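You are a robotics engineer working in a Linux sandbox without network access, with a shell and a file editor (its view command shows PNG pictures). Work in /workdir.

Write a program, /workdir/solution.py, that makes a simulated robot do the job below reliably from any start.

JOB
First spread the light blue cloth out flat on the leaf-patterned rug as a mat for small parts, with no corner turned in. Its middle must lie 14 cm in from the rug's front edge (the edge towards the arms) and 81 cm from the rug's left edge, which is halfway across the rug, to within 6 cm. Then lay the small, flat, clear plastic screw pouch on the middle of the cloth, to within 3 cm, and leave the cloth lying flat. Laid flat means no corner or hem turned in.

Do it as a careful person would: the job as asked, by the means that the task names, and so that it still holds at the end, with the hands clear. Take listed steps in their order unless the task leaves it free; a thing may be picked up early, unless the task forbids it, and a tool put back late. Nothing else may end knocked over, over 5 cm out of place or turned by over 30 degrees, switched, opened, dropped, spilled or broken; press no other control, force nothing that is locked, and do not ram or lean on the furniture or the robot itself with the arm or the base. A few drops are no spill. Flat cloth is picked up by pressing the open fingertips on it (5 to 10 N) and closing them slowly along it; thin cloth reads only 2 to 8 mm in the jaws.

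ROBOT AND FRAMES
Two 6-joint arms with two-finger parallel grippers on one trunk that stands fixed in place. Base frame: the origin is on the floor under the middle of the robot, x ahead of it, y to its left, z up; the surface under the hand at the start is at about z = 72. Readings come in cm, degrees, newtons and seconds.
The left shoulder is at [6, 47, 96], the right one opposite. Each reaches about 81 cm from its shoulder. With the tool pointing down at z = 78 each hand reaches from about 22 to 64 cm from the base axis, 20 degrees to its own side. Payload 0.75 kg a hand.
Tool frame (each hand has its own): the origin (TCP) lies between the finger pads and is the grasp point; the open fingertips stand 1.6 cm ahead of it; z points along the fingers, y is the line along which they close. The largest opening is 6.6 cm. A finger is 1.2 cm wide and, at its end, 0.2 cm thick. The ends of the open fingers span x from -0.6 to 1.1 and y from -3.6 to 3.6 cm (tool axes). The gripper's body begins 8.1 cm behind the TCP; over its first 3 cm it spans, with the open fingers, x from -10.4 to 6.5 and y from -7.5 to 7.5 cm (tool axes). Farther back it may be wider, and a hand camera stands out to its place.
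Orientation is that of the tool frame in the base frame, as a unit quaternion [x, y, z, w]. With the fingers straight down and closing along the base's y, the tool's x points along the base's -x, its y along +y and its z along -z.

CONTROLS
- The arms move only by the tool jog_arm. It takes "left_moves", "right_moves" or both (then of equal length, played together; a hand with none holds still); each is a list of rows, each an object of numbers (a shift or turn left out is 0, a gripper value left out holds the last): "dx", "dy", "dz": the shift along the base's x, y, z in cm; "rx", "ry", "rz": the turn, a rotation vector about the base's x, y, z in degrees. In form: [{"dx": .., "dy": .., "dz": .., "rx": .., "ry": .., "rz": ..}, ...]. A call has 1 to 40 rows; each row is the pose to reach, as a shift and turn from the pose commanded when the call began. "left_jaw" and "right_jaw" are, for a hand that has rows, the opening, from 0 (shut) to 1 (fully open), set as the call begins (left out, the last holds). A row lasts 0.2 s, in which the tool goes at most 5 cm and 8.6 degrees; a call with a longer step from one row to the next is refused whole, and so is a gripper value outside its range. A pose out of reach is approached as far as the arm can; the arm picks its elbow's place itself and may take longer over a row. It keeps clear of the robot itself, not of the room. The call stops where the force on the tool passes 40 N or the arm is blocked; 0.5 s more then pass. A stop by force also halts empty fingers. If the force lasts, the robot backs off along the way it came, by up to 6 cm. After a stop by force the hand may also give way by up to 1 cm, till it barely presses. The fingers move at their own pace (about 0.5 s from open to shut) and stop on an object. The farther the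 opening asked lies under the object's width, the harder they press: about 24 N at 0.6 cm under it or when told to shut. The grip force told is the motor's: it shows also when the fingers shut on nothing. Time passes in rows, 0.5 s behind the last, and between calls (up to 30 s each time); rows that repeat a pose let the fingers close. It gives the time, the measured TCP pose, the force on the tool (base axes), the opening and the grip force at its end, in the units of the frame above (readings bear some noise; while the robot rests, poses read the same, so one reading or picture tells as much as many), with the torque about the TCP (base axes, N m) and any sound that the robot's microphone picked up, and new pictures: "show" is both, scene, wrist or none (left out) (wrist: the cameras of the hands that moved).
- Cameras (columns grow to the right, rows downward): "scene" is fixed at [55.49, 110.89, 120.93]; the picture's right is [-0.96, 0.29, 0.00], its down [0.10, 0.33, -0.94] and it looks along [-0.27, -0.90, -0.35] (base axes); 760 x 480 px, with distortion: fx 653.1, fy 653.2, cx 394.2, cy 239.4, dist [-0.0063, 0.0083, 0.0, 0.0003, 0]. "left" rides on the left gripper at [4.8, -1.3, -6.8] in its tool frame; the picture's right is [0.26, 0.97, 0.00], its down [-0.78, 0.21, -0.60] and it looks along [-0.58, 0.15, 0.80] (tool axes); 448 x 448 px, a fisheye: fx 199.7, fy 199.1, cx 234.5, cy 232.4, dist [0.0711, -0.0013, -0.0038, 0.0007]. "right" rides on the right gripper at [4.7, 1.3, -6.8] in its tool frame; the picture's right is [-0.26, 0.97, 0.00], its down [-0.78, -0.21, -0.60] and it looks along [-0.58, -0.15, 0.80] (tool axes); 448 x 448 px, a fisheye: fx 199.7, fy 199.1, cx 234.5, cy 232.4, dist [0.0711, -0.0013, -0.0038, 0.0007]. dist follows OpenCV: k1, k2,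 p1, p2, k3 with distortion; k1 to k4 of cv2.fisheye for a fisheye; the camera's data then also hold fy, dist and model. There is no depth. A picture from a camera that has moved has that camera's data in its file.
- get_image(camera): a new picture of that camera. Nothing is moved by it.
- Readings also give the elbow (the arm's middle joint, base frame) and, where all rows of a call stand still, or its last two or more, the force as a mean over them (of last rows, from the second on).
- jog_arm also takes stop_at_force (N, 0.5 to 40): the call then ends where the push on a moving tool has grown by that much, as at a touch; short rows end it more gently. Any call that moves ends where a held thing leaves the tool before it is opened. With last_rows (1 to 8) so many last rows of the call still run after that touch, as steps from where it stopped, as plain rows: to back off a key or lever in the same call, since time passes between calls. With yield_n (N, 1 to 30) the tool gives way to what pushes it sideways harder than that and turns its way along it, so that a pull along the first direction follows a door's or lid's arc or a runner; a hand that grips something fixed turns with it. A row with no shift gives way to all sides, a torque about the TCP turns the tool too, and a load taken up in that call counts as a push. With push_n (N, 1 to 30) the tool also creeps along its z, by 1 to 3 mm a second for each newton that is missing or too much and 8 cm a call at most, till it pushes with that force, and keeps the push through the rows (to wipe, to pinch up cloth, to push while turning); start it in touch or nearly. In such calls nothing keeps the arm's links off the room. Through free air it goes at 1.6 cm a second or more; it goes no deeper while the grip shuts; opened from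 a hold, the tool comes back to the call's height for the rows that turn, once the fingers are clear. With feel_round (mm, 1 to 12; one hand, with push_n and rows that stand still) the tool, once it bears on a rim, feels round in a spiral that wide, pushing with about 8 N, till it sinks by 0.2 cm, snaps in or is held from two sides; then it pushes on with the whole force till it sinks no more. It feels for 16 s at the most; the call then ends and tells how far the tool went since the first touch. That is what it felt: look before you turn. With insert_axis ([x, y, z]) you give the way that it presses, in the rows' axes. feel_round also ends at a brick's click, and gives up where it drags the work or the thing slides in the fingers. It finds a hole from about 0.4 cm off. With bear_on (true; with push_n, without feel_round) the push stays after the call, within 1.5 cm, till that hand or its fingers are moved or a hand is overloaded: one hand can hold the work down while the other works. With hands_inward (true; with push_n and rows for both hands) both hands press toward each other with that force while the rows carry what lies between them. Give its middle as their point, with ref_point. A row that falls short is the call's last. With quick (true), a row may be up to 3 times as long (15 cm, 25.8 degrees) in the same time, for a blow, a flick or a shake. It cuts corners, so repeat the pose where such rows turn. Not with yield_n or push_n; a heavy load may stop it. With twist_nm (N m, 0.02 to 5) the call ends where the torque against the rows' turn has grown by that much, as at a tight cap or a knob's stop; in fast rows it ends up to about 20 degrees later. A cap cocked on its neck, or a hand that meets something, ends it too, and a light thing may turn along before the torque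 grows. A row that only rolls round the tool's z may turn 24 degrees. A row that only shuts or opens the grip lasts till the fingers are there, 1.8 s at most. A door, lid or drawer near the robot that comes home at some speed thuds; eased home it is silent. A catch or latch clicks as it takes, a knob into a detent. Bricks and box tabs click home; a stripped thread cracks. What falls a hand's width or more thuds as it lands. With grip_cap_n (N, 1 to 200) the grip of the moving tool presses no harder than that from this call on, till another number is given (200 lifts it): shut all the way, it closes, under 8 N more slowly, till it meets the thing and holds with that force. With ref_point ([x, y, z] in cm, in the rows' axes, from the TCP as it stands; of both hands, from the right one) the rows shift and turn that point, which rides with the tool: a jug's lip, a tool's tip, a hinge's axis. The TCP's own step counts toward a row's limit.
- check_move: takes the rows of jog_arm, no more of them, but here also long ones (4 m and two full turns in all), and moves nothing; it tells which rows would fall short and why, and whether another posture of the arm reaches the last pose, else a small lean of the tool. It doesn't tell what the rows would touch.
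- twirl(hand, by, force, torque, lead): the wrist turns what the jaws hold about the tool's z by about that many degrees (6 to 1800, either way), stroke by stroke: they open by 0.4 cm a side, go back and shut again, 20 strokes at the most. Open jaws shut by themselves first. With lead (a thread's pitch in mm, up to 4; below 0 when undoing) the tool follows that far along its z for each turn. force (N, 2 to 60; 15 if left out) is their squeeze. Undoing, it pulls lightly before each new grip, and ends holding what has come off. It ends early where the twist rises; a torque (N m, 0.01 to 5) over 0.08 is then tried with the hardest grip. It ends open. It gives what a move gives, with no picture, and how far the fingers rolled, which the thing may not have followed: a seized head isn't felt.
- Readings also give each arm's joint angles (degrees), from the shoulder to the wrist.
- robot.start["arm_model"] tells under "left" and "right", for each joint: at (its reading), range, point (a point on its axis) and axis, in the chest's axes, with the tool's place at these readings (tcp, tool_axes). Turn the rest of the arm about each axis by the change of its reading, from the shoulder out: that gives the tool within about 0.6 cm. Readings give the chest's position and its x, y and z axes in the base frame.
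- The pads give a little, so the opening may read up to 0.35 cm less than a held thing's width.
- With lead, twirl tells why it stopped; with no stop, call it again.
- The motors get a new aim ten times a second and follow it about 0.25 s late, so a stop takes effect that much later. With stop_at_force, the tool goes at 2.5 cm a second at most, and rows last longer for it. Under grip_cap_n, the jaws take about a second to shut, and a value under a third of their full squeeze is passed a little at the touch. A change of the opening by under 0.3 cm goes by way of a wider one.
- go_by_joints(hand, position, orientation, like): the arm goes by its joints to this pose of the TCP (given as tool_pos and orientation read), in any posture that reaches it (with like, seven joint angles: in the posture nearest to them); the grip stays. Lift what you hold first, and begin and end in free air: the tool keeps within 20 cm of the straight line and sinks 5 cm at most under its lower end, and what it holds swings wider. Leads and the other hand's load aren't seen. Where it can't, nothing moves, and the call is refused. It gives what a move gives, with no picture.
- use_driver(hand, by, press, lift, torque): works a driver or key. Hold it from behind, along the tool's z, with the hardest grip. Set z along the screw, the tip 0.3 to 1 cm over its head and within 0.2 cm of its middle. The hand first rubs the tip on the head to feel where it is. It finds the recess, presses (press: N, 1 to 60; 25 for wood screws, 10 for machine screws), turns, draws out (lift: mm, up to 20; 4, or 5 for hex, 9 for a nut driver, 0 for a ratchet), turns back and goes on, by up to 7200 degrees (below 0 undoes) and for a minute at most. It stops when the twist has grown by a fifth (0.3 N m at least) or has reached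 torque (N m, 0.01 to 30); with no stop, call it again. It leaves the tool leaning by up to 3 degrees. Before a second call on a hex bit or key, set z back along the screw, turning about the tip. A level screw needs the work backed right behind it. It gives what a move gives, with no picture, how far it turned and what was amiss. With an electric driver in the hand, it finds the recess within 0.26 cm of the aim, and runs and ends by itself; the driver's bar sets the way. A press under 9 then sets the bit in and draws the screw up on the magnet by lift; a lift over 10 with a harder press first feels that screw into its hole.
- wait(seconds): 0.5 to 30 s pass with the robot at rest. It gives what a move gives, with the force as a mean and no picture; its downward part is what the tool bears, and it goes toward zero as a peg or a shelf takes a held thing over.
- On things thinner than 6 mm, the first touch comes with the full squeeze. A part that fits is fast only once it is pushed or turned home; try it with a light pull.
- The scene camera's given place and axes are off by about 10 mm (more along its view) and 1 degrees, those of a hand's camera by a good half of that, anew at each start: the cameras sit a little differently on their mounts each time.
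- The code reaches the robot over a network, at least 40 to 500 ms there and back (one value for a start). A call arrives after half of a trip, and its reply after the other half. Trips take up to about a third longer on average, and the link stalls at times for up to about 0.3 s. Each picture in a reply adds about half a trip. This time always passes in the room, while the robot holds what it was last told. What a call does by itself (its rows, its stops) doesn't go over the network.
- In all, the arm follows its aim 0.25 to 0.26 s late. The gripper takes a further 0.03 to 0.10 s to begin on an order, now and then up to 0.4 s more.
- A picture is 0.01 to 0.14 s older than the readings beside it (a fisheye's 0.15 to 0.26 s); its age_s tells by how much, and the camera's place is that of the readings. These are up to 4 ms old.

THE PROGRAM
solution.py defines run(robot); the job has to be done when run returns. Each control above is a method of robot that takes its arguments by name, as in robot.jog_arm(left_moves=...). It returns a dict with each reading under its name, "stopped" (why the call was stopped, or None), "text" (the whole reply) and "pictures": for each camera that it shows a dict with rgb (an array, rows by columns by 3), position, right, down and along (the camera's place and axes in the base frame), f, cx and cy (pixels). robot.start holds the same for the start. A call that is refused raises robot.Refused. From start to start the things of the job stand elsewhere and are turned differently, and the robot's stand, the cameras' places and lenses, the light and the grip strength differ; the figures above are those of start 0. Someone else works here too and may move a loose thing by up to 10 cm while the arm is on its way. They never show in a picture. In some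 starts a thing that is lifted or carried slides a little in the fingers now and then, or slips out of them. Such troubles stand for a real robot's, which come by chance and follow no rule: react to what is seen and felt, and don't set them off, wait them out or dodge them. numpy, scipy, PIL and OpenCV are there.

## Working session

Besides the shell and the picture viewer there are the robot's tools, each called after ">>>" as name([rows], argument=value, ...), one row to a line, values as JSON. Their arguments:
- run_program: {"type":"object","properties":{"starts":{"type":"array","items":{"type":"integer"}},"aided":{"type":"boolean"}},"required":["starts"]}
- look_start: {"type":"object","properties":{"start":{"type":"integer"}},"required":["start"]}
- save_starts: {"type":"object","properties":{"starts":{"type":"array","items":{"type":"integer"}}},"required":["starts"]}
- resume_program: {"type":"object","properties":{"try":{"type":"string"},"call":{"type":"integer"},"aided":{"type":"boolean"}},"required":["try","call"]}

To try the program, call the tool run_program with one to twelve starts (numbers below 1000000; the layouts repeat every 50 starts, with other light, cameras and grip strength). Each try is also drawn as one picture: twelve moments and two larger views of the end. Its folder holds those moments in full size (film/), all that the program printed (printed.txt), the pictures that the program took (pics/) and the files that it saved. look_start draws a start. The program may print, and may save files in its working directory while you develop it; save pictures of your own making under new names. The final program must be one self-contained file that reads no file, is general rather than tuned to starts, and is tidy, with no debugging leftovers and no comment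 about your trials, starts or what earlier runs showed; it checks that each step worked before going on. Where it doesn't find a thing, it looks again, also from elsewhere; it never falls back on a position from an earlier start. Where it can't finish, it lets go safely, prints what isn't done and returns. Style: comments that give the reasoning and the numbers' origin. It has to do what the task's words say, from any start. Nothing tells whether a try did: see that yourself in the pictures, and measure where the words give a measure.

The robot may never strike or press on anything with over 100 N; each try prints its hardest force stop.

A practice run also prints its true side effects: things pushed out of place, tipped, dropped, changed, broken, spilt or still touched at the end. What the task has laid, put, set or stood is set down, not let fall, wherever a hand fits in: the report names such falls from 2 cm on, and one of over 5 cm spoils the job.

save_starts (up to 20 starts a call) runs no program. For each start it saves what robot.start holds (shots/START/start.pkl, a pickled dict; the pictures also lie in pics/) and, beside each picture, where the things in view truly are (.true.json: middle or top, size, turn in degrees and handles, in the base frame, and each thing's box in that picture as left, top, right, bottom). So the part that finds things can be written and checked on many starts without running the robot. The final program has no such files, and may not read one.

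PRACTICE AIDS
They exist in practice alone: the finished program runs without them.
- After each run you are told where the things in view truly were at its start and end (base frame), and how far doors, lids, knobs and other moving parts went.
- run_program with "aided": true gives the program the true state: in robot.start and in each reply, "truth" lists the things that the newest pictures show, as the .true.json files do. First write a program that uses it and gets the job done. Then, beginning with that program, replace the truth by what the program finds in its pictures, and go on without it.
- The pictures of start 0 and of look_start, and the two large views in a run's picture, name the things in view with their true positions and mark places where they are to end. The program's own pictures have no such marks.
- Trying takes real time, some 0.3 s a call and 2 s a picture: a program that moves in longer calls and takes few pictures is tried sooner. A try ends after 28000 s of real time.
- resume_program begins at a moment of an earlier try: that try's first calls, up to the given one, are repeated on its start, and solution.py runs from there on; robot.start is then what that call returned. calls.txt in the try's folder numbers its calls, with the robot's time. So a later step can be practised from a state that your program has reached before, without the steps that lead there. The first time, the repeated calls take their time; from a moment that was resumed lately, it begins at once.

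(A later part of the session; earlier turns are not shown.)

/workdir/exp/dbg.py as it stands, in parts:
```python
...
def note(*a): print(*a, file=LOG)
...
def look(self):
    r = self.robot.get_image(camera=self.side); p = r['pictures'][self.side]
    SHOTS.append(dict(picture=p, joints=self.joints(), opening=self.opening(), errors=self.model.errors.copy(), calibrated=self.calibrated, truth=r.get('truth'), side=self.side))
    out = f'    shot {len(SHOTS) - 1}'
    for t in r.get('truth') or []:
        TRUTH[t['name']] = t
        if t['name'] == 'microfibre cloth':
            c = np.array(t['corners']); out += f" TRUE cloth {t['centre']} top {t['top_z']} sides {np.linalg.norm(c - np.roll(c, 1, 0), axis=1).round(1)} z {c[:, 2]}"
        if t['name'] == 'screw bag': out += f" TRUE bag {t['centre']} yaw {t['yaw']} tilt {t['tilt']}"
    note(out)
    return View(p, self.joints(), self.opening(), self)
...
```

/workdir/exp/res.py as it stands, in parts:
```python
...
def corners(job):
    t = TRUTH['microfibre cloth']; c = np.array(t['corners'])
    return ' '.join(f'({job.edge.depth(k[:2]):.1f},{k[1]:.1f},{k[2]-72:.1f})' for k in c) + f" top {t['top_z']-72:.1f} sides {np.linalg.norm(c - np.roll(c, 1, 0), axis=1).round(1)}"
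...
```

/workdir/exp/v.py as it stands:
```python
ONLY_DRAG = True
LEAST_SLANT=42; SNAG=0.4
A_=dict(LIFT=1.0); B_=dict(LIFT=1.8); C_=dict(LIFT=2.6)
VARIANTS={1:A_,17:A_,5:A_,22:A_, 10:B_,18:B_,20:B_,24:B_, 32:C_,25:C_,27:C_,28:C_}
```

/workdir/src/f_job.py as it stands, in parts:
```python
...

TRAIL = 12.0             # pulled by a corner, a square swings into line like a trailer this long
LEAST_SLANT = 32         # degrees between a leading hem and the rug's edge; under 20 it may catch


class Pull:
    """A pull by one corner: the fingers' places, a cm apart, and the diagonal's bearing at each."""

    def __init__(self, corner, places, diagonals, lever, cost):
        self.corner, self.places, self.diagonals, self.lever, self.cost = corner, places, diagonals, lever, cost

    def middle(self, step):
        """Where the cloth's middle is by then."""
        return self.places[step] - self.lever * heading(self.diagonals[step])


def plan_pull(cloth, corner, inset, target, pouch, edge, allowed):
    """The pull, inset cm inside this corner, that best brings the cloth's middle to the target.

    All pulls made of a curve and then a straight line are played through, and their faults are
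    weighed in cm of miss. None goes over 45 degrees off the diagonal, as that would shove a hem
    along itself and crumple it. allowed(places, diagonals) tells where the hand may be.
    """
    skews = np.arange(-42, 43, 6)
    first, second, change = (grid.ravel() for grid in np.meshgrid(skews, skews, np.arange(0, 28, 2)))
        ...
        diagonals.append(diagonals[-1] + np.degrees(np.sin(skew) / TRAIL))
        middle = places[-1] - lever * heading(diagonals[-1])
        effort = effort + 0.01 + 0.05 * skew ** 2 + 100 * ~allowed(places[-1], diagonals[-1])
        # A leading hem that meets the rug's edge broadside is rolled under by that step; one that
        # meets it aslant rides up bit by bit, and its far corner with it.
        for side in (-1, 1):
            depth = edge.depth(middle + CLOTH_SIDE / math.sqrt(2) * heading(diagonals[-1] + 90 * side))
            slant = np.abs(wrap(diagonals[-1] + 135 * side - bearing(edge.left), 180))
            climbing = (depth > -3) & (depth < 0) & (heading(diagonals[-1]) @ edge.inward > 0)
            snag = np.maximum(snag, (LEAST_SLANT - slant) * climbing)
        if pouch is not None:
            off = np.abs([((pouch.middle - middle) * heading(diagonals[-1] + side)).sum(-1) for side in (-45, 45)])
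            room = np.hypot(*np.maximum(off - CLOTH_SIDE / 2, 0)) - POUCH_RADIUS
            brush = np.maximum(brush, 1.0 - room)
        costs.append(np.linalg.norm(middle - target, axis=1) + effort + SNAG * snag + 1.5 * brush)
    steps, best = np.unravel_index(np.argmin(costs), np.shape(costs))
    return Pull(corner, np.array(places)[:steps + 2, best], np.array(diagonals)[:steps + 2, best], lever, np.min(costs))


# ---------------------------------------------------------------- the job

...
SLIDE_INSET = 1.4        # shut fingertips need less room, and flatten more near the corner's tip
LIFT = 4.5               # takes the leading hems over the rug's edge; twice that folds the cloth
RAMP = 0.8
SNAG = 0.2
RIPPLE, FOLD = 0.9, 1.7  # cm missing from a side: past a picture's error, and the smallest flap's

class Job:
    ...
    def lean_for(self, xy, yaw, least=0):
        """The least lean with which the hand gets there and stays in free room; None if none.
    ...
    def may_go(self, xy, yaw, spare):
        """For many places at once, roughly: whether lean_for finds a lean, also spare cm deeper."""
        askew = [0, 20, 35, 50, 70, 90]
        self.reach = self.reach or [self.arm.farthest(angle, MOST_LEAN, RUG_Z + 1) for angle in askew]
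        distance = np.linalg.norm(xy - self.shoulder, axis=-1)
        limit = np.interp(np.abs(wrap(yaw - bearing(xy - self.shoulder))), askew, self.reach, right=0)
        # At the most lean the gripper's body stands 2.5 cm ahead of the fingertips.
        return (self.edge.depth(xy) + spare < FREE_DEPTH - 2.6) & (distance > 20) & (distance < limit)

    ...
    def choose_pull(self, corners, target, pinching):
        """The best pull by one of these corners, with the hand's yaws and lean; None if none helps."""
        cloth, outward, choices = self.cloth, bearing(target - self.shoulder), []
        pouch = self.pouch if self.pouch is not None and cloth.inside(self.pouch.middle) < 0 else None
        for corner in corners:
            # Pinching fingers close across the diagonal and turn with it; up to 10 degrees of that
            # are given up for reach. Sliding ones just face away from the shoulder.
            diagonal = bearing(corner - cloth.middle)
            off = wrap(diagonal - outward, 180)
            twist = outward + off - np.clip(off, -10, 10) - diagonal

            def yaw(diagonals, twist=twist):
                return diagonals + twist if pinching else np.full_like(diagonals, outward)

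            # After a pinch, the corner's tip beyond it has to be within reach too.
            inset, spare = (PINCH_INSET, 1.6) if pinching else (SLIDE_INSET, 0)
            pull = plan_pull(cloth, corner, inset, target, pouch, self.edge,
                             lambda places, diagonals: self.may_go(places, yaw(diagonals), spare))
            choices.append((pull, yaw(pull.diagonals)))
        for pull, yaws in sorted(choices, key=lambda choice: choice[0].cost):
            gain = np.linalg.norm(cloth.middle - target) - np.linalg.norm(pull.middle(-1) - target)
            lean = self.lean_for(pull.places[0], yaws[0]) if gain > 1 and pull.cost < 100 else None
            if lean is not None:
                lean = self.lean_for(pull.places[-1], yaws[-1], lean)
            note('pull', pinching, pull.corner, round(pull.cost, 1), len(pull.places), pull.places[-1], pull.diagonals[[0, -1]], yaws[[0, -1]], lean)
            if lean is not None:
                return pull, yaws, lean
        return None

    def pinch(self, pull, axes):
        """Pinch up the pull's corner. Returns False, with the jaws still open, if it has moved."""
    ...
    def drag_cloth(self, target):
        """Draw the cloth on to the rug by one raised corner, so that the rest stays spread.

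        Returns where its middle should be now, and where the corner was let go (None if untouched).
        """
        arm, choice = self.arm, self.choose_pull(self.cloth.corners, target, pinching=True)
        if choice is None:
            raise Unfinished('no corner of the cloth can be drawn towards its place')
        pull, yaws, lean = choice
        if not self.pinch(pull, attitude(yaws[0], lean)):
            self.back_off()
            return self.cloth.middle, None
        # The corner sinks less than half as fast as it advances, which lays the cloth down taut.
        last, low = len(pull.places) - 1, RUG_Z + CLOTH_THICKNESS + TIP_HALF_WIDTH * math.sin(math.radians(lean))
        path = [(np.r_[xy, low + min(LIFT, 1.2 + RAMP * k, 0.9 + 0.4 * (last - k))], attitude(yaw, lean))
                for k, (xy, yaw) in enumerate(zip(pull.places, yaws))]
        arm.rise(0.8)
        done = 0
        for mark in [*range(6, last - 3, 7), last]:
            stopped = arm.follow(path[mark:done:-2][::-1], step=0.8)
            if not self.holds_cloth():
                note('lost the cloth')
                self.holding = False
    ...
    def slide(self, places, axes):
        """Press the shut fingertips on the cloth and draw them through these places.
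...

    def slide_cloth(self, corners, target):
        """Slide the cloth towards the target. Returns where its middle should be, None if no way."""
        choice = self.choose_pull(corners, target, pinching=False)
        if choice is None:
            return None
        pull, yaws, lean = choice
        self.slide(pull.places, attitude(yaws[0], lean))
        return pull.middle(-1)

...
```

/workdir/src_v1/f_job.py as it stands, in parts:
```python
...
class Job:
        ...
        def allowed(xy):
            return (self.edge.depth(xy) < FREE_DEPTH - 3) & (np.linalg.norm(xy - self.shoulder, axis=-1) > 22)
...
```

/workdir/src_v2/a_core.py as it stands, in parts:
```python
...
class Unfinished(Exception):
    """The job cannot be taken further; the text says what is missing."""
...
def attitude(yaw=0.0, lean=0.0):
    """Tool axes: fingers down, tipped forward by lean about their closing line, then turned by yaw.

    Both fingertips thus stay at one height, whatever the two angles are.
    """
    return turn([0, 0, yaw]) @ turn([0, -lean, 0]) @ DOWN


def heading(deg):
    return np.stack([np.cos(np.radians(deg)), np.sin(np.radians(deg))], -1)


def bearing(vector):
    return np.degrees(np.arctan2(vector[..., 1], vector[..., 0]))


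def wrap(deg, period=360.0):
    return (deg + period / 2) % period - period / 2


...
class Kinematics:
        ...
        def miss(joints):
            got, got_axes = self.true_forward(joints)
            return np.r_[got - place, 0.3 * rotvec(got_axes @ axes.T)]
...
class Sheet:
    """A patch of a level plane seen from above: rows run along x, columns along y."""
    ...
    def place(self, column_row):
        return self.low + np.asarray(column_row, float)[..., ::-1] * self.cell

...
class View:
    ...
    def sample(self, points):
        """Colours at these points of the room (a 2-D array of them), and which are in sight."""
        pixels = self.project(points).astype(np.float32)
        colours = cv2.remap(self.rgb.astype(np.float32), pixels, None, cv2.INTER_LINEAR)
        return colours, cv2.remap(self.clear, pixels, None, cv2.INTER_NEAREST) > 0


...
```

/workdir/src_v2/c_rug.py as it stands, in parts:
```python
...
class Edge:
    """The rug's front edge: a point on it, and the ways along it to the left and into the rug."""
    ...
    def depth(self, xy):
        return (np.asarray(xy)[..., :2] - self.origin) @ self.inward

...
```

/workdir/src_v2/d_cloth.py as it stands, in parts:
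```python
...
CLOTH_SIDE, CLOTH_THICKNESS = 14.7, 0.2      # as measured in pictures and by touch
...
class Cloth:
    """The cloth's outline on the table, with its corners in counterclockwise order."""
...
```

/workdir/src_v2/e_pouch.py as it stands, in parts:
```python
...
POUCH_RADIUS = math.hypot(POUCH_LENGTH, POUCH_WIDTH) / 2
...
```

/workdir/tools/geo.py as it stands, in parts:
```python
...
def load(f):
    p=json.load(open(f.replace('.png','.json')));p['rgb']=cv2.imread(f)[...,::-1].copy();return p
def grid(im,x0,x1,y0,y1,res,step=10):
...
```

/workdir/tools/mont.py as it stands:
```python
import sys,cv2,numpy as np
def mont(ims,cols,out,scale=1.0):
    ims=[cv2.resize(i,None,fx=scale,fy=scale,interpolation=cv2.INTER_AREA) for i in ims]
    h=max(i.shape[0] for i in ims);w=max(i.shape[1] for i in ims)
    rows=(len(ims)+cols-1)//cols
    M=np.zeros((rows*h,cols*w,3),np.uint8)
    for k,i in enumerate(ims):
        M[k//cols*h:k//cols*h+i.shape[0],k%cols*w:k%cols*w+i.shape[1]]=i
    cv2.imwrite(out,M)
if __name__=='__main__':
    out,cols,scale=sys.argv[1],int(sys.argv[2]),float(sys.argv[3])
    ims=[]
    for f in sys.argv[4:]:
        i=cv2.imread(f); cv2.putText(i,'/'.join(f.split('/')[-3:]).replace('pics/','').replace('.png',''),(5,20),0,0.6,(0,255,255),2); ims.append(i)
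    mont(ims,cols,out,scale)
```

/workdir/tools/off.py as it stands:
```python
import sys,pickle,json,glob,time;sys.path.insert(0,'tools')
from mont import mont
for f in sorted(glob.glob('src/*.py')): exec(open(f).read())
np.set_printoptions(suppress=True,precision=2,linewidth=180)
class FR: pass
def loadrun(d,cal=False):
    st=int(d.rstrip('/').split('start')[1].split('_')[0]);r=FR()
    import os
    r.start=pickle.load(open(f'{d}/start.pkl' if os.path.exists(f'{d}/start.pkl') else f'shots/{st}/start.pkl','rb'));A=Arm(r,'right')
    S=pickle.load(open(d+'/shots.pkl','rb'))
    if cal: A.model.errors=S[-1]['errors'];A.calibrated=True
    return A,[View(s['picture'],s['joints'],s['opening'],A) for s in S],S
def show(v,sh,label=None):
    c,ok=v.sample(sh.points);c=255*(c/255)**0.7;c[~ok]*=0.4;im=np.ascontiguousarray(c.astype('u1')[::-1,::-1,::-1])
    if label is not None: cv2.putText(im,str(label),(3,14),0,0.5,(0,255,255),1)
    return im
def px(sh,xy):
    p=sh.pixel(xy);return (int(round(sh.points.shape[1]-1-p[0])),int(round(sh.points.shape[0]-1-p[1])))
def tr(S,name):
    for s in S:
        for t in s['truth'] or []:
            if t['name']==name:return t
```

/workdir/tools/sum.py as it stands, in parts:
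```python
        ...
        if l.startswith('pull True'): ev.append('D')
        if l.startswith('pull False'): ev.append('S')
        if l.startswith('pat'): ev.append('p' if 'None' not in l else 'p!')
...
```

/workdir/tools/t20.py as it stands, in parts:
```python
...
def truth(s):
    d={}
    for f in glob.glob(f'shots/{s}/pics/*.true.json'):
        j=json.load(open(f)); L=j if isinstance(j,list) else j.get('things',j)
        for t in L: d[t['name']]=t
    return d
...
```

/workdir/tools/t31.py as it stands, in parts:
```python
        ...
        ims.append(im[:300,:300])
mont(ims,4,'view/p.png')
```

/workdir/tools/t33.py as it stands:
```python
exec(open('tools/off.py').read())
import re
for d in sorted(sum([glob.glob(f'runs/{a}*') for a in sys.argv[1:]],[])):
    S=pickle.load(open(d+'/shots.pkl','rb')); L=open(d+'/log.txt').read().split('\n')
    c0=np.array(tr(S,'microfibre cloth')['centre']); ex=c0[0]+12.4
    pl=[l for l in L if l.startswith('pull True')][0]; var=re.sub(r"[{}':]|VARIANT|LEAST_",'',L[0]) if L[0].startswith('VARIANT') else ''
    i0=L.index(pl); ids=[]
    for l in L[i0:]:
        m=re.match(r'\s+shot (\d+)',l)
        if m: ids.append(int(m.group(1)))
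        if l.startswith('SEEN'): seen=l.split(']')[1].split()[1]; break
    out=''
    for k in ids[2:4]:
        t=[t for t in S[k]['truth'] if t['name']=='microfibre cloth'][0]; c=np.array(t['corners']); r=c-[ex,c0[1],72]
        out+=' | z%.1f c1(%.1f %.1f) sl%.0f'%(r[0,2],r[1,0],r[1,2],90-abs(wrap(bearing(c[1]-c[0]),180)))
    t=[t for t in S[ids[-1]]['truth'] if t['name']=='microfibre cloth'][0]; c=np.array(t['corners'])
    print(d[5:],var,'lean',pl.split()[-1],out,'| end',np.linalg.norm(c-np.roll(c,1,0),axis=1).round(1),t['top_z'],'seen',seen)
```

```bash
cd /workdir && python3 tools/t33.py 019
```

```text
019_start1  LIFT 1.0 lean 38.0  | z1.9 c1(-5.3 0.1) sl25 | z2.4 c1(-1.2 0.2) sl36 | end [14.2 14.6 14.7 14.8] 73.2 seen 0.4
019_start10  LIFT 1.8 lean 38.0  | z1.3 c1(-4.9 0.1) sl24 | z1.8 c1(-1.1 0.3) sl35 | end [14.3 14.5 14.7 14.8] 73.1 seen 0.5
019_start17  LIFT 1.0 lean 38.0  | z1.9 c1(-5.0 0.1) sl25 | z1.4 c1(-1.3 0.2) sl44 | end [14.5 14.3 14.7 14.7] 73.6 seen 0.5
019_start18  LIFT 1.8 lean 38.0  | z2.2 c1(-4.0 0.1) sl19 | z2.3 c1(-0.8 0.1) sl37 | end [14.  14.2 10.9 14.8] 73.7 seen 3.5
019_start20  LIFT 1.8 lean 28.5  | z4.1 c1(-3.9 0.1) sl22 | z3.7 c1(-0.2 0.5) sl31 | end [14.3 14.6 14.7 14.8] 73.1 seen 0.1
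019_start22  LIFT 1.0 lean 33.25  | z2.8 c1(-4.6 0.1) sl25 | z2.8 c1(-0.5 0.4) sl34 | end [14.3 14.5 14.7 14.8] 73.2 seen 0.3
019_start24  LIFT 1.8 lean 28.5  | z3.3 c1(-4.5 0.1) sl22 | z3.5 c1(-2.7 0.1) sl43 | end [14.3 14.6 14.7 14.8] 73.1 seen 0.4
019_start25  LIFT 2.6 lean 33.25  | z3.5 c1(-3.9 0.1) sl22 | z3.6 c1(0.1 0.5) sl31 | end [14.5 14.4 14.7 14.7] 73.0 seen 0.3
019_start27  LIFT 2.6 lean 33.25  | z3.7 c1(-3.8 0.1) sl20 | z4.1 c1(-0.3 0.5) sl32 | end [14.3 14.5 14.7 14.8] 73.2 seen 0.4
019_start28  LIFT 2.6 lean 38.0  | z3.2 c1(-3.7 0.1) sl19 | z3.9 c1(-1.3 0.2) sl39 | end [14.4 14.4 14.6 14.7] 73.1 seen 0.2
019_start32  LIFT 2.6 lean 38.0  | z3.6 c1(-4.5 0.1) sl23 | z4.3 c1(-0.2 0.5) sl33 | end [14.3 14.4 14.7 14.8] 73.2 seen 0.4
019_start5  LIFT 1.0 lean 28.5  | z3.1 c1(-4.5 0.1) sl25 | z2.8 c1(0.6 0.5) sl28 | end [14.2 14.4 14.7 14.8] 73.2 seen 0.3
```

```bash
cd /workdir && cat > tools/t34.py <<'EOF'
exec(open('tools/off.py').read())
A,V,S=loadrun('runs/019_start24',True)
sh=Sheet((0,-95),(80,25),72.0,0.2); acc=np.zeros(sh.points.shape); w=np.zeros(sh.points.shape[:2])
for v in V[:10]:
    c,ok=v.sample(sh.points); d=np.linalg.norm(sh.points-v.place,axis=-1); q=ok*((v.place[2]-72)/d)**8/d**2
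    acc+=c*q[...,None]; w+=q
im=np.ascontiguousarray((255*(acc/np.maximum(w,1e-30)[...,None]/255)**0.7).astype('u1')[::-1,::-1,::-1])
for x in range(10,80,10): cv2.putText(im,str(x),px(sh,(x,24)),0,0.4,(0,0,255)); cv2.line(im,px(sh,(x,18)),px(sh,(x,-95)),(0,0,255),1) if x<40 else None
for y in range(-80,20,20): cv2.putText(im,str(y),px(sh,(1,y)),0,0.4,(0,0,255))
sc=cv2.imread('shots/24/pics/000_scene.png'); sc=cv2.resize(sc,None,fx=400/480,fy=400/480)
cv2.imwrite('view/p.png',np.hstack([im[:400],sc[:400]]))
import json
P=[]
for s in range(40):
    T={}
    for f in glob.glob(f'shots/{s}/pics/*.true.json'):
        j=json.load(open(f)); j=j if isinstance(j,list) else j.get('things',[])
        for t in j: T[t['name']]=t
    if 'screw bag' in T and 'microfibre cloth' in T:
        c=np.array(T['microfibre cloth']['centre'][:2]); P.append((s,*c.round(),*(np.array(T['screw bag']['centre'][:2])-c).round()))
print(' '.join('%d:(%d,%d)%+d,%+d'%p for p in P))
EOF
python3 tools/t34.py
```

```text
0:(42,-23)+9,-28 1:(42,-18)-13,-37 2:(37,-23)-1,-32 3:(32,-28)+6,-39 4:(42,-23)+5,-34 5:(37,-28)-11,-23 6:(37,-18)-5,-18 7:(37,-23)+7,-18 8:(37,-28)-1,-21 9:(37,-28)+5,-32 10:(37,-18)-4,-39 11:(37,-23)-4,-36 12:(37,-28)+3,-16 13:(42,-18)+9,-40 14:(37,-23)+1,-21 15:(37,-18)-1,-43 16:(42,-28)-6,-20 17:(37,-23)-5,-44 18:(37,-18)+8,-41 19:(37,-18)+9,-20 20:(37,-28)+0,-36 21:(42,-28)-1,-20 22:(37,-28)+0,-16 23:(32,-28)-7,-27 24:(32,-28)-6,-23 25:(37,-23)+3,-21 26:(32,-28)-7,-22 27:(37,-23)-3,-25 28:(37,-18)+9,-25 29:(37,-23)+2,-26 30:(37,-28)-8,-25 31:(37,-23)+3,-27 32:(42,-18)-2,-31 33:(37,-23)-6,-29 34:(37,-23)-3,-17 35:(37,-18)+0,-19 36:(37,-23)+2,-20 37:(37,-23)-10,-40 38:(37,-18)-10,-30 39:(42,-23)+6,-37
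```

View /workdir/view/p.png

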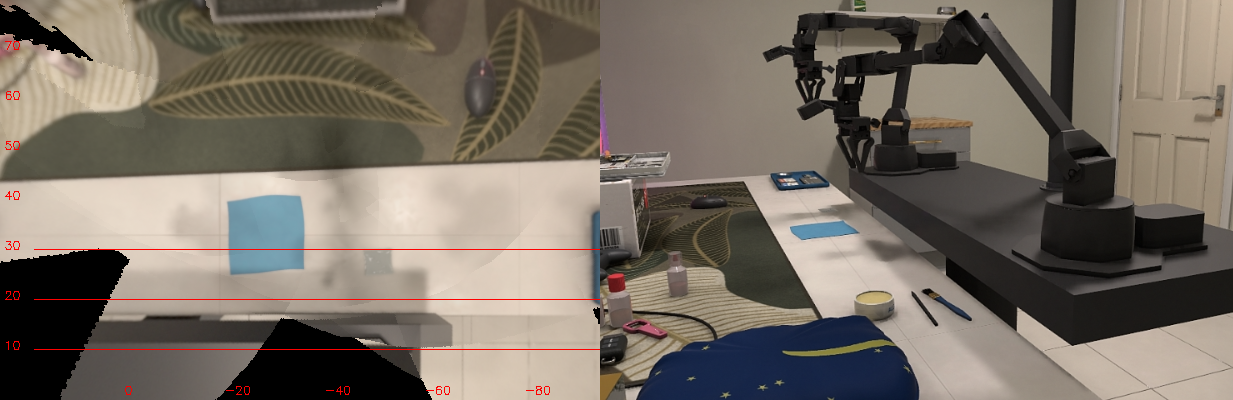

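```bash
cd /workdir && python3 - <<'EOF'
p='src/f_job.py'; s=open(p).read()
s=s.replace("LEAST_SLANT = 32         # degrees between a leading hem and the rug's edge; under 20 it may catch",
"LEAST_SLANT = 36         # degrees between a leading hem and the rug's edge; at 20 it may catch")
s=s.replace("""            climbing = (depth > -3) & (depth < 0) & (heading(diagonals[-1]) @ edge.inward > 0)
""","""            climbing = (edge.depth(places[-1]) > 0) & (depth < 0) & (heading(diagonals[-1]) @ edge.inward > 0)
""")
s=s.replace("SNAG * snag","0.6 * snag").replace("RAMP = 0.8\nSNAG = 0.2\n","").replace("min(LIFT, 1.2 + RAMP * k,","min(LIFT, 1.2 + 0.4 * k,")
s=s.replace("LIFT = 4.5               # takes the leading hems over the rug's edge; twice that folds the cloth",
"LIFT = 2.5               # clears the rug's edge despite the sag; a cloth raised high folds at its sides\nBENCH_STRIP = 27.0       # from the bench's front edge to the rug's, as measured in pictures")
s=s.replace('''    def slide_cloth(self, corners, target):''','''    def square_up(self, leading):
        """Draw the corner opposite this one straight back, as far as the bench allows.

        That turns the leading corner towards the rug, so that both its hems meet the edge aslant.
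        Returns whether there was room and need for it.
        """
        cloth, edge = self.cloth, self.edge
        corner = cloth.corners[np.argmax(np.linalg.norm(cloth.corners - leading, axis=1))]
        diagonal = bearing(corner - cloth.middle)
        start = corner - SLIDE_INSET * heading(diagonal)
        length = min(edge.depth(start) + BENCH_STRIP - 2 * SLIDE_INSET, 7)
        askew, yaw = abs(wrap(diagonal - bearing(-edge.inward))), bearing(start - self.shoulder) / 2
        if length < 3 or not 15 < askew < 55 or self.lean_for(start - length * edge.inward, yaw) != 0:
            return False
        note('square', start, length, askew)
        self.slide(start - np.outer(np.linspace(0, length, 7), edge.inward), attitude(yaw))
        return True

    def slide_cloth(self, corners, target):''')
s=s.replace("""        pull, yaws, lean = choice
        if not self.pinch(""","""        pull, yaws, lean = choice
        if self.square_up(pull.corner):
            return self.cloth.middle - 4 * self.edge.inward, None
        if not self.pinch(""")
open(p,'w').write(s)
EOF
cat > tools/t35.py <<'EOF'
exec(open('tools/off.py').read())
def mk(m,deg):
    c=[m+10.39*heading(deg+90*k) for k in range(4)]
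    o=np.concatenate([np.linspace(c[k],c[(k+1)%4],50,endpoint=False) for k in range(4)]); return Cloth(o,True)
for st,sx,sy in ((1,0,5),(16,0,-5),(24,-10,-5),(17,-5,0)):
    r=FR(); r.start=pickle.load(open(f'shots/{st}/start.pkl','rb')); J=Job(r); J.edge=Edge(np.array([[54.6+sx,0],[54.6+sx,10.]])); m=np.array([42.2+sx,-23.2+sy]); J.goal=m+[26.5,-12.1]
    for back in (0,5.4):
        d=138.;p=m+9*heading(d)
        for k in range(int(back*10)): p=p+[-0.1,0]; d+=np.degrees(0.1*np.sin(np.radians(180-d))/12)
        J.cloth=mk(p-9*heading(d),d)
        pull,yaws,lean=J.choose_pull(J.cloth.corners,J.goal-[2,0],True)
        dep=J.edge.depth(pull.places); k=np.argmax(dep>0)
        print(st,back,'mid',J.cloth.middle-m,'end-goal',pull.middle(-1)-J.goal,'diag from crossing',pull.diagonals[k::3].round())
EOF
python3 tools/t35.py | cut -c1-200
```

```text
pull True [ 49.92 -25.15] 2.2 28 [ 72.39 -34.42] [-42.   -23.29] [-32.   -13.29] 38.0
1 0 mid [-0. -0.] end-goal [-3.65 -0.96] diag from crossing [-36. -32. -29. -27. -26. -24. -23.]
pull True [ 47.32 -21.12] 2.7 32 [ 71.99 -33.51] [-27.47 -20.05] [-17.47 -10.05] 38.0
1 5.4 mid [-4.1   1.87] end-goal [-4.22 -0.47] diag from crossing [-37. -32. -29. -26. -23. -21. -20.]
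pull True [ 49.92 -35.15] 2.2 28 [ 72.39 -44.42] [-42.   -23.29] [-32.   -13.29] 38.0
16 0 mid [ 0. -0.] end-goal [-3.65 -0.96] diag from crossing [-36. -32. -29. -27. -26. -24. -23.]
pull True [ 47.32 -31.12] 2.7 32 [ 71.99 -43.51] [-27.47 -20.05] [-17.47 -10.05] 38.0
16 5.4 mid [-4.1   1.87] end-goal [-4.22 -0.47] diag from crossing [-37. -32. -29. -26. -23. -21. -20.]
pull True [ 39.92 -35.15] 2.2 28 [ 62.39 -44.42] [-42.   -23.29] [-32.   -13.29] 33.25
24 0 mid [ 0. -0.] end-goal [-3.65 -0.96] diag from crossing [-36. -32. -29. -27. -26. -24. -23.]
pull True [ 37.32 -31.12] 2.7 32 [ 61.99 -43.51] [-27.47 -20.05] [-17.47 -10.05] 33.25
24 5.4 mid [-4.1   1.87] end-goal [-4.22 -0.47] diag from crossing [-37. -32. -29. -26. -23. -21. -20.]
pull True [ 44.92 -30.15] 2.2 28 [ 67.39 -39.42] [-42.   -23.29] [-32.   -13.29] 33.25
17 0 mid [0. 0.] end-goal [-3.65 -0.96] diag from crossing [-36. -32. -29. -27. -26. -24. -23.]
pull True [ 42.32 -26.12] 2.7 32 [ 66.99 -38.51] [-27.47 -20.05] [-17.47 -10.05] 33.25
17 5.4 mid [-4.1   1.87] end-goal [-4.22 -0.47] diag from crossing [-37. -32. -29. -26. -23. -21. -20.]
```

```bash
cd /workdir && sed -n 28,52p src/f_job.py; ls src; cat exp/v.py | head -3
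```

```text
    first, second, change = (grid.ravel() for grid in np.meshgrid(skews, skews, np.arange(0, 28, 2)))
    lever = np.linalg.norm(corner - cloth.middle) - inset
    diagonals = [np.full(len(first), bearing(corner - cloth.middle))]
    places = [cloth.middle + lever * heading(diagonals[0])]
    way, effort, snag, brush, costs = 0, 0, 0, 0, []
    for done in range(55):
        way = np.where(done > change, way, diagonals[-1] + np.where(done < change, first, second))
        skew = np.radians(way - diagonals[-1])
        places.append(places[-1] + heading(way))
        diagonals.append(diagonals[-1] + np.degrees(np.sin(skew) / TRAIL))
        middle = places[-1] - lever * heading(diagonals[-1])
        effort = effort + 0.01 + 0.05 * skew ** 2 + 100 * ~allowed(places[-1], diagonals[-1])
        # A leading hem that meets the rug's edge broadside is rolled under by that step; one that
        # meets it aslant rides up bit by bit, and its far corner with it.
        for side in (-1, 1):
            depth = edge.depth(middle + CLOTH_SIDE / math.sqrt(2) * heading(diagonals[-1] + 90 * side))
            slant = np.abs(wrap(diagonals[-1] + 135 * side - bearing(edge.left), 180))
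            climbing = (edge.depth(places[-1]) > 0) & (depth < 0) & (heading(diagonals[-1]) @ edge.inward > 0)
            snag = np.maximum(snag, (LEAST_SLANT - slant) * climbing)
        if pouch is not None:
            off = np.abs([((pouch.middle - middle) * heading(diagonals[-1] + side)).sum(-1) for side in (-45, 45)])
            room = np.hypot(*np.maximum(off - CLOTH_SIDE / 2, 0)) - POUCH_RADIUS
            brush = np.maximum(brush, 1.0 - room)
        costs.append(np.linalg.norm(middle - target, axis=1) + effort + 0.6 * snag + 1.5 * brush)
    steps, best = np.unravel_index(np.argmin(costs), np.shape(costs))
a_core.py
b_calib.py
c_rug.py
d_cloth.py
e_pouch.py
f_job.py
ONLY_DRAG = True
LEAST_SLANT=42; SNAG=0.4
A_=dict(LIFT=1.0); B_=dict(LIFT=1.8); C_=dict(LIFT=2.6)
```

```bash
cd /workdir && grep -n "SLANT\|LIFT" src/f_job.py; cat >> tools/t35.py <<'EOF'
print(J.edge.left,J.edge.inward,J.edge.origin,LEAST_SLANT); print(np.c_[pull.places,pull.diagonals][::3])
EOF
python3 tools/t35.py | tail -13
```

```text
6:LEAST_SLANT = 36         # degrees between a leading hem and the rug's edge; at 20 it may catch
46:            snag = np.maximum(snag, (LEAST_SLANT - slant) * climbing)
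67:LIFT = 2.5               # clears the rug's edge despite the sag; a cloth raised high folds at its sides
320:        path = [(np.r_[xy, low + min(LIFT, 1.2 + 0.4 * k, 0.9 + 0.4 * (last - k))], attitude(yaw, lean))
17 5.4 mid [-4.1   1.87] end-goal [-4.22 -0.47] diag from crossing [-37. -32. -29. -26. -23. -21. -20.]
[-0.  1.] [1. 0.] [49.6  0. ] 36
[[ 40.19 -25.01 -27.47]
 [ 42.47 -26.96 -30.44]
 [ 44.65 -29.02 -33.42]
 [ 46.72 -31.2  -36.4 ]
 [ 48.67 -33.47 -39.38]
 [ 51.56 -34.27 -33.99]
 [ 54.45 -35.06 -29.77]
 [ 57.35 -35.86 -26.49]
 [ 60.24 -36.66 -23.95]
 [ 63.13 -37.45 -21.99]
 [ 66.02 -38.25 -20.47]]
```

```bash
cd /workdir && python3 - <<'EOF'
p='src/f_job.py'; s=open(p).read()
old=s[s.index("        for side in (-1, 1):\n            depth = edge"):s.index("        if pouch is not None:\n            off =")]
new='''        for side in (-1, 1):
            ends = [edge.depth(middle + CLOTH_SIDE / math.sqrt(2) * heading(diagonals[-1] + angle))
                    for angle in (0, 90 * side)]
            climbing = (np.maximum(*ends) > 0) & (np.minimum(*ends) < 1) & (heading(way) @ edge.inward > 0)
            slant = np.abs(wrap(diagonals[-1] + 135 * side - bearing(edge.left), 180))
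            snag = np.maximum(snag, (LEAST_SLANT - slant) * climbing)
'''
open(p,'w').write(s.replace(old,new))
EOF
sed -i '$d' tools/t35.py; python3 tools/t35.py | cut -c1-200
```

```text
pull True [ 49.92 -25.15] 12.1 30 [ 71.9  -35.63] [-42.   -36.52] [-32.   -26.52] 38.0
1 0 mid [-0. -0.] end-goal [-3.22 -0.58] diag from crossing [-20. -20. -25. -28. -31. -33. -35. -36.]
pull True [ 47.32 -21.12] 6.7 34 [ 71.79 -35.34] [-27.47 -39.75] [-17.47 -29.75] 38.0
1 5.4 mid [-4.1   1.87] end-goal [-3.06  0.07] diag from crossing [-13. -13. -20. -26. -30. -34. -36. -39.]
pull True [ 49.92 -35.15] 11.9 32 [ 72.28 -46.21] [-42.   -40.04] [-32.   -30.04] 38.0
16 0 mid [ 0. -0.] end-goal [-2.54 -0.77] diag from crossing [-20. -10. -18. -24. -29. -33. -36. -38. -40.]
pull True [ 47.32 -31.12] 5.3 35 [ 72.28 -45.03] [-27.47 -41.06] [-17.47 -31.06] 38.0
16 5.4 mid [-4.1   1.87] end-goal [-2.44  0.51] diag from crossing [-13.  -8. -13. -21. -27. -32. -36. -39. -41.]
pull True [ 39.92 -35.15] 11.9 32 [ 62.28 -46.21] [-42.   -40.04] [-32.   -30.04] 28.5
24 0 mid [ 0. -0.] end-goal [-2.54 -0.77] diag from crossing [-20. -10. -18. -24. -29. -33. -36. -38. -40.]
pull True [ 37.32 -31.12] 5.3 35 [ 62.28 -45.03] [-27.47 -41.06] [-17.47 -31.06] 28.5
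24 5.4 mid [-4.1   1.87] end-goal [-2.44  0.51] diag from crossing [-13.  -8. -13. -21. -27. -32. -36. -39. -41.]
pull True [ 44.92 -30.15] 11.9 32 [ 67.28 -41.21] [-42.   -40.04] [-32.   -30.04] 28.5
17 0 mid [0. 0.] end-goal [-2.54 -0.77] diag from crossing [-20. -10. -18. -24. -29. -33. -36. -38. -40.]
pull True [ 42.32 -26.12] 5.3 35 [ 67.28 -40.03] [-27.47 -41.06] [-17.47 -31.06] 33.25
17 5.4 mid [-4.1   1.87] end-goal [-2.44  0.51] diag from crossing [-13.  -8. -13. -21. -27. -32. -36. -39. -41.]
```

```bash
cd /workdir && sed -i 's/0.6 \* snag/2 * snag/' src/f_job.py && python3 tools/t35.py | cut -c1-200;  sed -i 's/^LEAST_SLANT = 36/LEAST_SLANT = 40/' src/f_job.py && python3 tools/t35.py | grep -A1 "^pull True \[ *[34]7.32" | cut -c1-200
```

```text
pull True [ 49.92 -25.15] 18.8 19 [ 50.2 -40.9] [-42.   -77.38] [-32.   -67.38] 0.0
1 0 mid [-0. -0.] end-goal [-20.25  -2.81] diag from crossing [-42. -46. -51. -60. -67. -73. -77.]
pull True [ 47.32 -21.12] 10.8 28 [ 69.76 -24.04] [-27.47 -20.48] [-17.47 -10.48] 38.0
1 5.4 mid [-4.1   1.87] end-goal [-6.42  9.06] diag from crossing [ -4.  -1.  -7. -12. -16. -19.]
pull True [ 49.92 -35.15] 18.8 19 [ 50.2 -50.9] [-42.   -77.38] [-32.   -67.38] 0.0
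16 0 mid [ 0. -0.] end-goal [-20.25  -2.81] diag from crossing [-42. -46. -51. -60. -67. -73. -77.]
pull True [ 47.32 -31.12] 8.8 31 [ 72.39 -35.48] [-27.47 -22.39] [-17.47 -12.39] 38.0
16 5.4 mid [-4.1   1.87] end-goal [-3.69  7.86] diag from crossing [ -4.  -1.  -7. -12. -16. -19. -21.]
pull True [ 39.92 -35.15] 18.8 19 [ 40.2 -50.9] [-42.   -77.38] [-32.   -67.38] 0.0
24 0 mid [ 0. -0.] end-goal [-20.25  -2.81] diag from crossing [-42. -46. -51. -60. -67. -73. -77.]
pull True [ 37.32 -31.12] 8.8 31 [ 62.39 -35.48] [-27.47 -22.39] [-17.47 -12.39] 33.25
24 5.4 mid [-4.1   1.87] end-goal [-3.69  7.86] diag from crossing [ -4.  -1.  -7. -12. -16. -19. -21.]
pull True [ 44.92 -30.15] 18.8 19 [ 45.2 -45.9] [-42.   -77.38] [-32.   -67.38] 0.0
17 0 mid [0. 0.] end-goal [-20.25  -2.81] diag from crossing [-42. -46. -51. -60. -67. -73. -77.]
pull True [ 42.32 -26.12] 8.8 31 [ 67.39 -30.48] [-27.47 -22.39] [-17.47 -12.39] 33.25
17 5.4 mid [-4.1   1.87] end-goal [-3.69  7.86] diag from crossing [ -4.  -1.  -7. -12. -16. -19. -21.]
pull True [ 47.32 -21.12] 13.4 26 [ 69.67 -19.  ] [-27.47  -5.01] [-17.47   4.99] 38.0
1 5.4 mid [-4.1   1.87] end-goal [-6.99 12.  ] diag from crossing [-5. -5. -5. -5. -5. -5.]
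--
pull True [ 47.32 -31.12] 12.7 28 [ 71.66 -29.17] [-27.47  -5.01] [-17.47   4.99] 38.0
16 5.4 mid [-4.1   1.87] end-goal [-5.   11.83] diag from crossing [-5. -5. -5. -5. -5. -5.]
--
pull True [ 37.32 -31.12] 12.7 28 [ 61.66 -29.17] [-27.47  -5.01] [-17.47   4.99] 28.5
24 5.4 mid [-4.1   1.87] end-goal [-5.   11.83] diag from crossing [-5. -5. -5. -5. -5. -5.]
```

```bash
cd /workdir && python3 - <<'EOF'
p='src/f_job.py'; s=open(p).read()
old=s[s.index("TRAIL = 12.0"):s.index("class Pull:")]
s=s.replace(old,'''TRAIL = 12.0             # pulled by a corner, a square swings into line like a trailer this long
MOST_SKEW = 42           # degrees off its diagonal; past 45 a hem is shoved along itself and crumples


''')
old=s[s.index("def plan_pull("):s.index("# ---------------------------------------------------------------- the job")]
new='''def plan_pull(cloth, corner, inset, target, pouch, allowed, step=None):
    """The pull, inset cm inside this corner, that best brings the cloth's middle to the target.

    All pulls made of a curve and then a straight line are played through, and their faults are
    weighed in cm of miss. allowed(places, diagonals) tells where the hand may be; step is the
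    rug's edge if the cloth has to climb it first.
    """
    skews = np.linspace(-MOST_SKEW, MOST_SKEW, 15)
    first, second, change = (grid.ravel() for grid in np.meshgrid(skews, skews, np.arange(0, 20, 2)))
    lever = np.linalg.norm(corner - cloth.middle) - inset
    diagonals = [np.full(len(first), bearing(corner - cloth.middle))]
    places = [cloth.middle + lever * heading(diagonals[0])]
    middle, way, done, effort, brush, costs = cloth.middle, 0, 0, 0, 0, []
    for _ in range(60):
        skew = np.select([done < change, done == change], [first, second], way - diagonals[-1])
        climbing = np.False_
        if step is not None:
            # A hem that meets the step under 30 degrees may catch and be rolled under. With the
            # diagonal steered square to the step, both leading hems ride up it at 45.
            off = wrap(bearing(step.inward) - diagonals[-1])
            climbing = step.depth(middle) < 0.5 + CLOTH_SIDE / math.sqrt(2) * np.abs(np.sin(np.radians(off)))
            skew = np.where(climbing, np.clip(5 * off, -MOST_SKEW, MOST_SKEW), skew)
        way, done = diagonals[-1] + skew, done + ~climbing
        places.append(places[-1] + heading(way))
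        diagonals.append(diagonals[-1] + np.degrees(np.sin(np.radians(skew)) / TRAIL))
        middle = places[-1] - lever * heading(diagonals[-1])
        effort = effort + 0.01 + 0.05 * np.radians(skew) ** 2 + 100 * ~allowed(places[-1], diagonals[-1])
        if pouch is not None:
            off = np.abs([((pouch.middle - middle) * heading(diagonals[-1] + side)).sum(-1) for side in (-45, 45)])
            room = np.hypot(*np.maximum(off - CLOTH_SIDE / 2, 0)) - POUCH_RADIUS
            brush = np.maximum(brush, 1.0 - room)
        costs.append(np.linalg.norm(middle - target, axis=1) + effort + 1.5 * brush)
    steps, best = np.unravel_index(np.argmin(costs), np.shape(costs))
    return Pull(corner, np.array(places)[:steps + 2, best], np.array(diagonals)[:steps + 2, best], lever, np.min(costs))


'''
s=s.replace(old,new)
s=s.replace("""            pull = plan_pull(cloth, corner, inset, target, pouch, self.edge,
                             lambda places, diagonals: self.may_go(places, yaw(diagonals), spare))""",
"""            pull = plan_pull(cloth, corner, inset, target, pouch,
                             lambda places, diagonals: self.may_go(places, yaw(diagonals), spare),
                             self.edge if pinching else None)""")
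s=s.replace("also spare cm deeper.","also spare cm farther.").replace("(distance > 20) & (distance < limit)","(distance > 20) & (distance + spare < limit)")
s=s.replace("""        arm, choice = self.arm, self.choose_pull(self.cloth.corners, target, pinching=True)
        if choice is None:
            raise Unfinished('no corner of the cloth can be drawn towards its place')
        pull, yaws, lean = choice
        if self.square_up(pull.corner):
            return self.cloth.middle - 4 * self.edge.inward, None
""","""        arm, cloth = self.arm, self.cloth
        leading = np.argmax(cloth.corners @ (target - cloth.middle))
        if self.square_up(cloth.corners[leading - 2]):
            return cloth.middle - 4 * self.edge.inward, None
        choice = self.choose_pull([cloth.corners[leading]], target, pinching=True)
        if choice is None:
            raise Unfinished('the cloth cannot be drawn towards its place')
        pull, yaws, lean = choice
""")
s=s.replace('''    def square_up(self, leading):
        """Draw the corner opposite this one straight back, as far as the bench allows.

        That turns the leading corner towards the rug, so that both its hems meet the edge aslant.
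        Returns whether there was room and need for it.
        """
        cloth, edge = self.cloth, self.edge
        corner = cloth.corners[np.argmax(np.linalg.norm(cloth.corners - leading, axis=1))]
        diagonal = bearing(corner - cloth.middle)
''','''    def square_up(self, corner):
        """Slide this rear corner straight back, as far as the bench allows.

        That turns the opposite corner towards the rug, and leaves it room to turn the rest of the
        way. Returns whether there was need and room for it.
        """
        edge, diagonal = self.edge, bearing(corner - self.cloth.middle)
''')
s=s.replace("LIFT = 2.5 ","LIFT = 1.8 ")
open(p,'w').write(s)
EOF
sed -i 's/J.choose_pull(J.cloth.corners,J.goal-\[2,0\],True)/J.choose_pull([J.cloth.corners[np.argmax(J.cloth.corners@(J.goal-m))]],J.goal-[2,0],True)/' tools/t35.py
cat >> tools/t35.py <<'EOF'
        J.cloth=mk(pull.middle(-1),pull.diagonals[-1]); p2,_,_=J.choose_pull(J.cloth.corners,J.goal-[2,0],False); print('   then',p2.middle(-1)-J.goal)
EOF
sed -i 's/for back in (0,5.4)/for back in (5.4,)/' tools/t35.py; time python3 tools/t35.py | cut -c1-200
```

```text
pull True [ 47.32 -21.12] 15.1 25 [ 67.3  -19.47] [-27.47 -13.05] [-17.47  -3.05] 38.0
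1 5.4 mid [-4.1   1.87] end-goal [-9.18 12.63] diag from crossing [ -1.  -0.  -0.  -3. -11.]
pull False [ 57.18 -27.79] 1.0 21 [ 73.81 -36.17] [-103.05  -39.35] [15.38 15.38] 38.0
   then [-1.84 -0.17]
pull True [ 47.32 -31.12] 7.9 35 [ 70.29 -39.34] [-27.47 -45.96] [-17.47 -35.96] 38.0
16 5.4 mid [-4.1   1.87] end-goal [-3.96  6.7 ] diag from crossing [ -1.  -0.  -0.  -3. -13. -22. -32. -41.]
pull False [ 71.96 -41.07] 0.6 10 [ 69.33 -48.81] [-45.96 -74.71] [6.3 6.3] 38.0
   then [-1.75  0.16]
pull True [ 37.32 -31.12] 1.4 43 [ 59.8  -47.44] [-27.47 -67.8 ] [-17.47 -57.8 ] 0.0
24 5.4 mid [-4.1   1.87] end-goal [-1.92  0.26] diag from crossing [ -1.  -0.  -0.  -3. -13. -22. -32. -42. -51. -60. -66.]
pull False [ 60.7  -49.66] 0.6 2 [ 59.84 -49.3 ] [-67.8 -71. ] [7.53 7.53] None
pull False [ 47.16 -43.96] 0.6 2 [ 48.02 -44.34] [-157.8  -154.61] [7.53 7.53] None
pull False [ 52.85 -30.42] 1.0 2 [ 52.48 -31.28] [112.2  115.39] [7.53 7.53] None
pull False [ 66.4  -36.11] 101.0 2 [ 66.04 -36.98] [22.2 19. ] [7.53 7.53] NoneTraceback (most recent call last):
  File "/workdir/tools/t35.py", line 14, in <module>
    J.cloth=mk(pull.middle(-1),pull.diagonals[-1]); p2,_,_=J.choose_pull(J.cloth.corners,J.goal-[2,0],False); print('   then',p2.middle(-1)-J.goal)
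                                                    ^^^^^^
TypeError: cannot unpack non-iterable NoneType object

real	0m14.749s
user	0m14.755s
sys	0m0.180s
```

```bash
cd /workdir && echo "" > exp/v.py && sed -i "s/        if l.startswith('pull False'): ev.append('S')/        if l.startswith('pull False') and 'None' not in l: ev.append('S')\n        if l.startswith('square'): ev.append('Q')/" tools/sum.py && cat src/*.py exp/dbg.py exp/v.py > solution.py; python3 -c "import solution"
```

```text
(no output)
```

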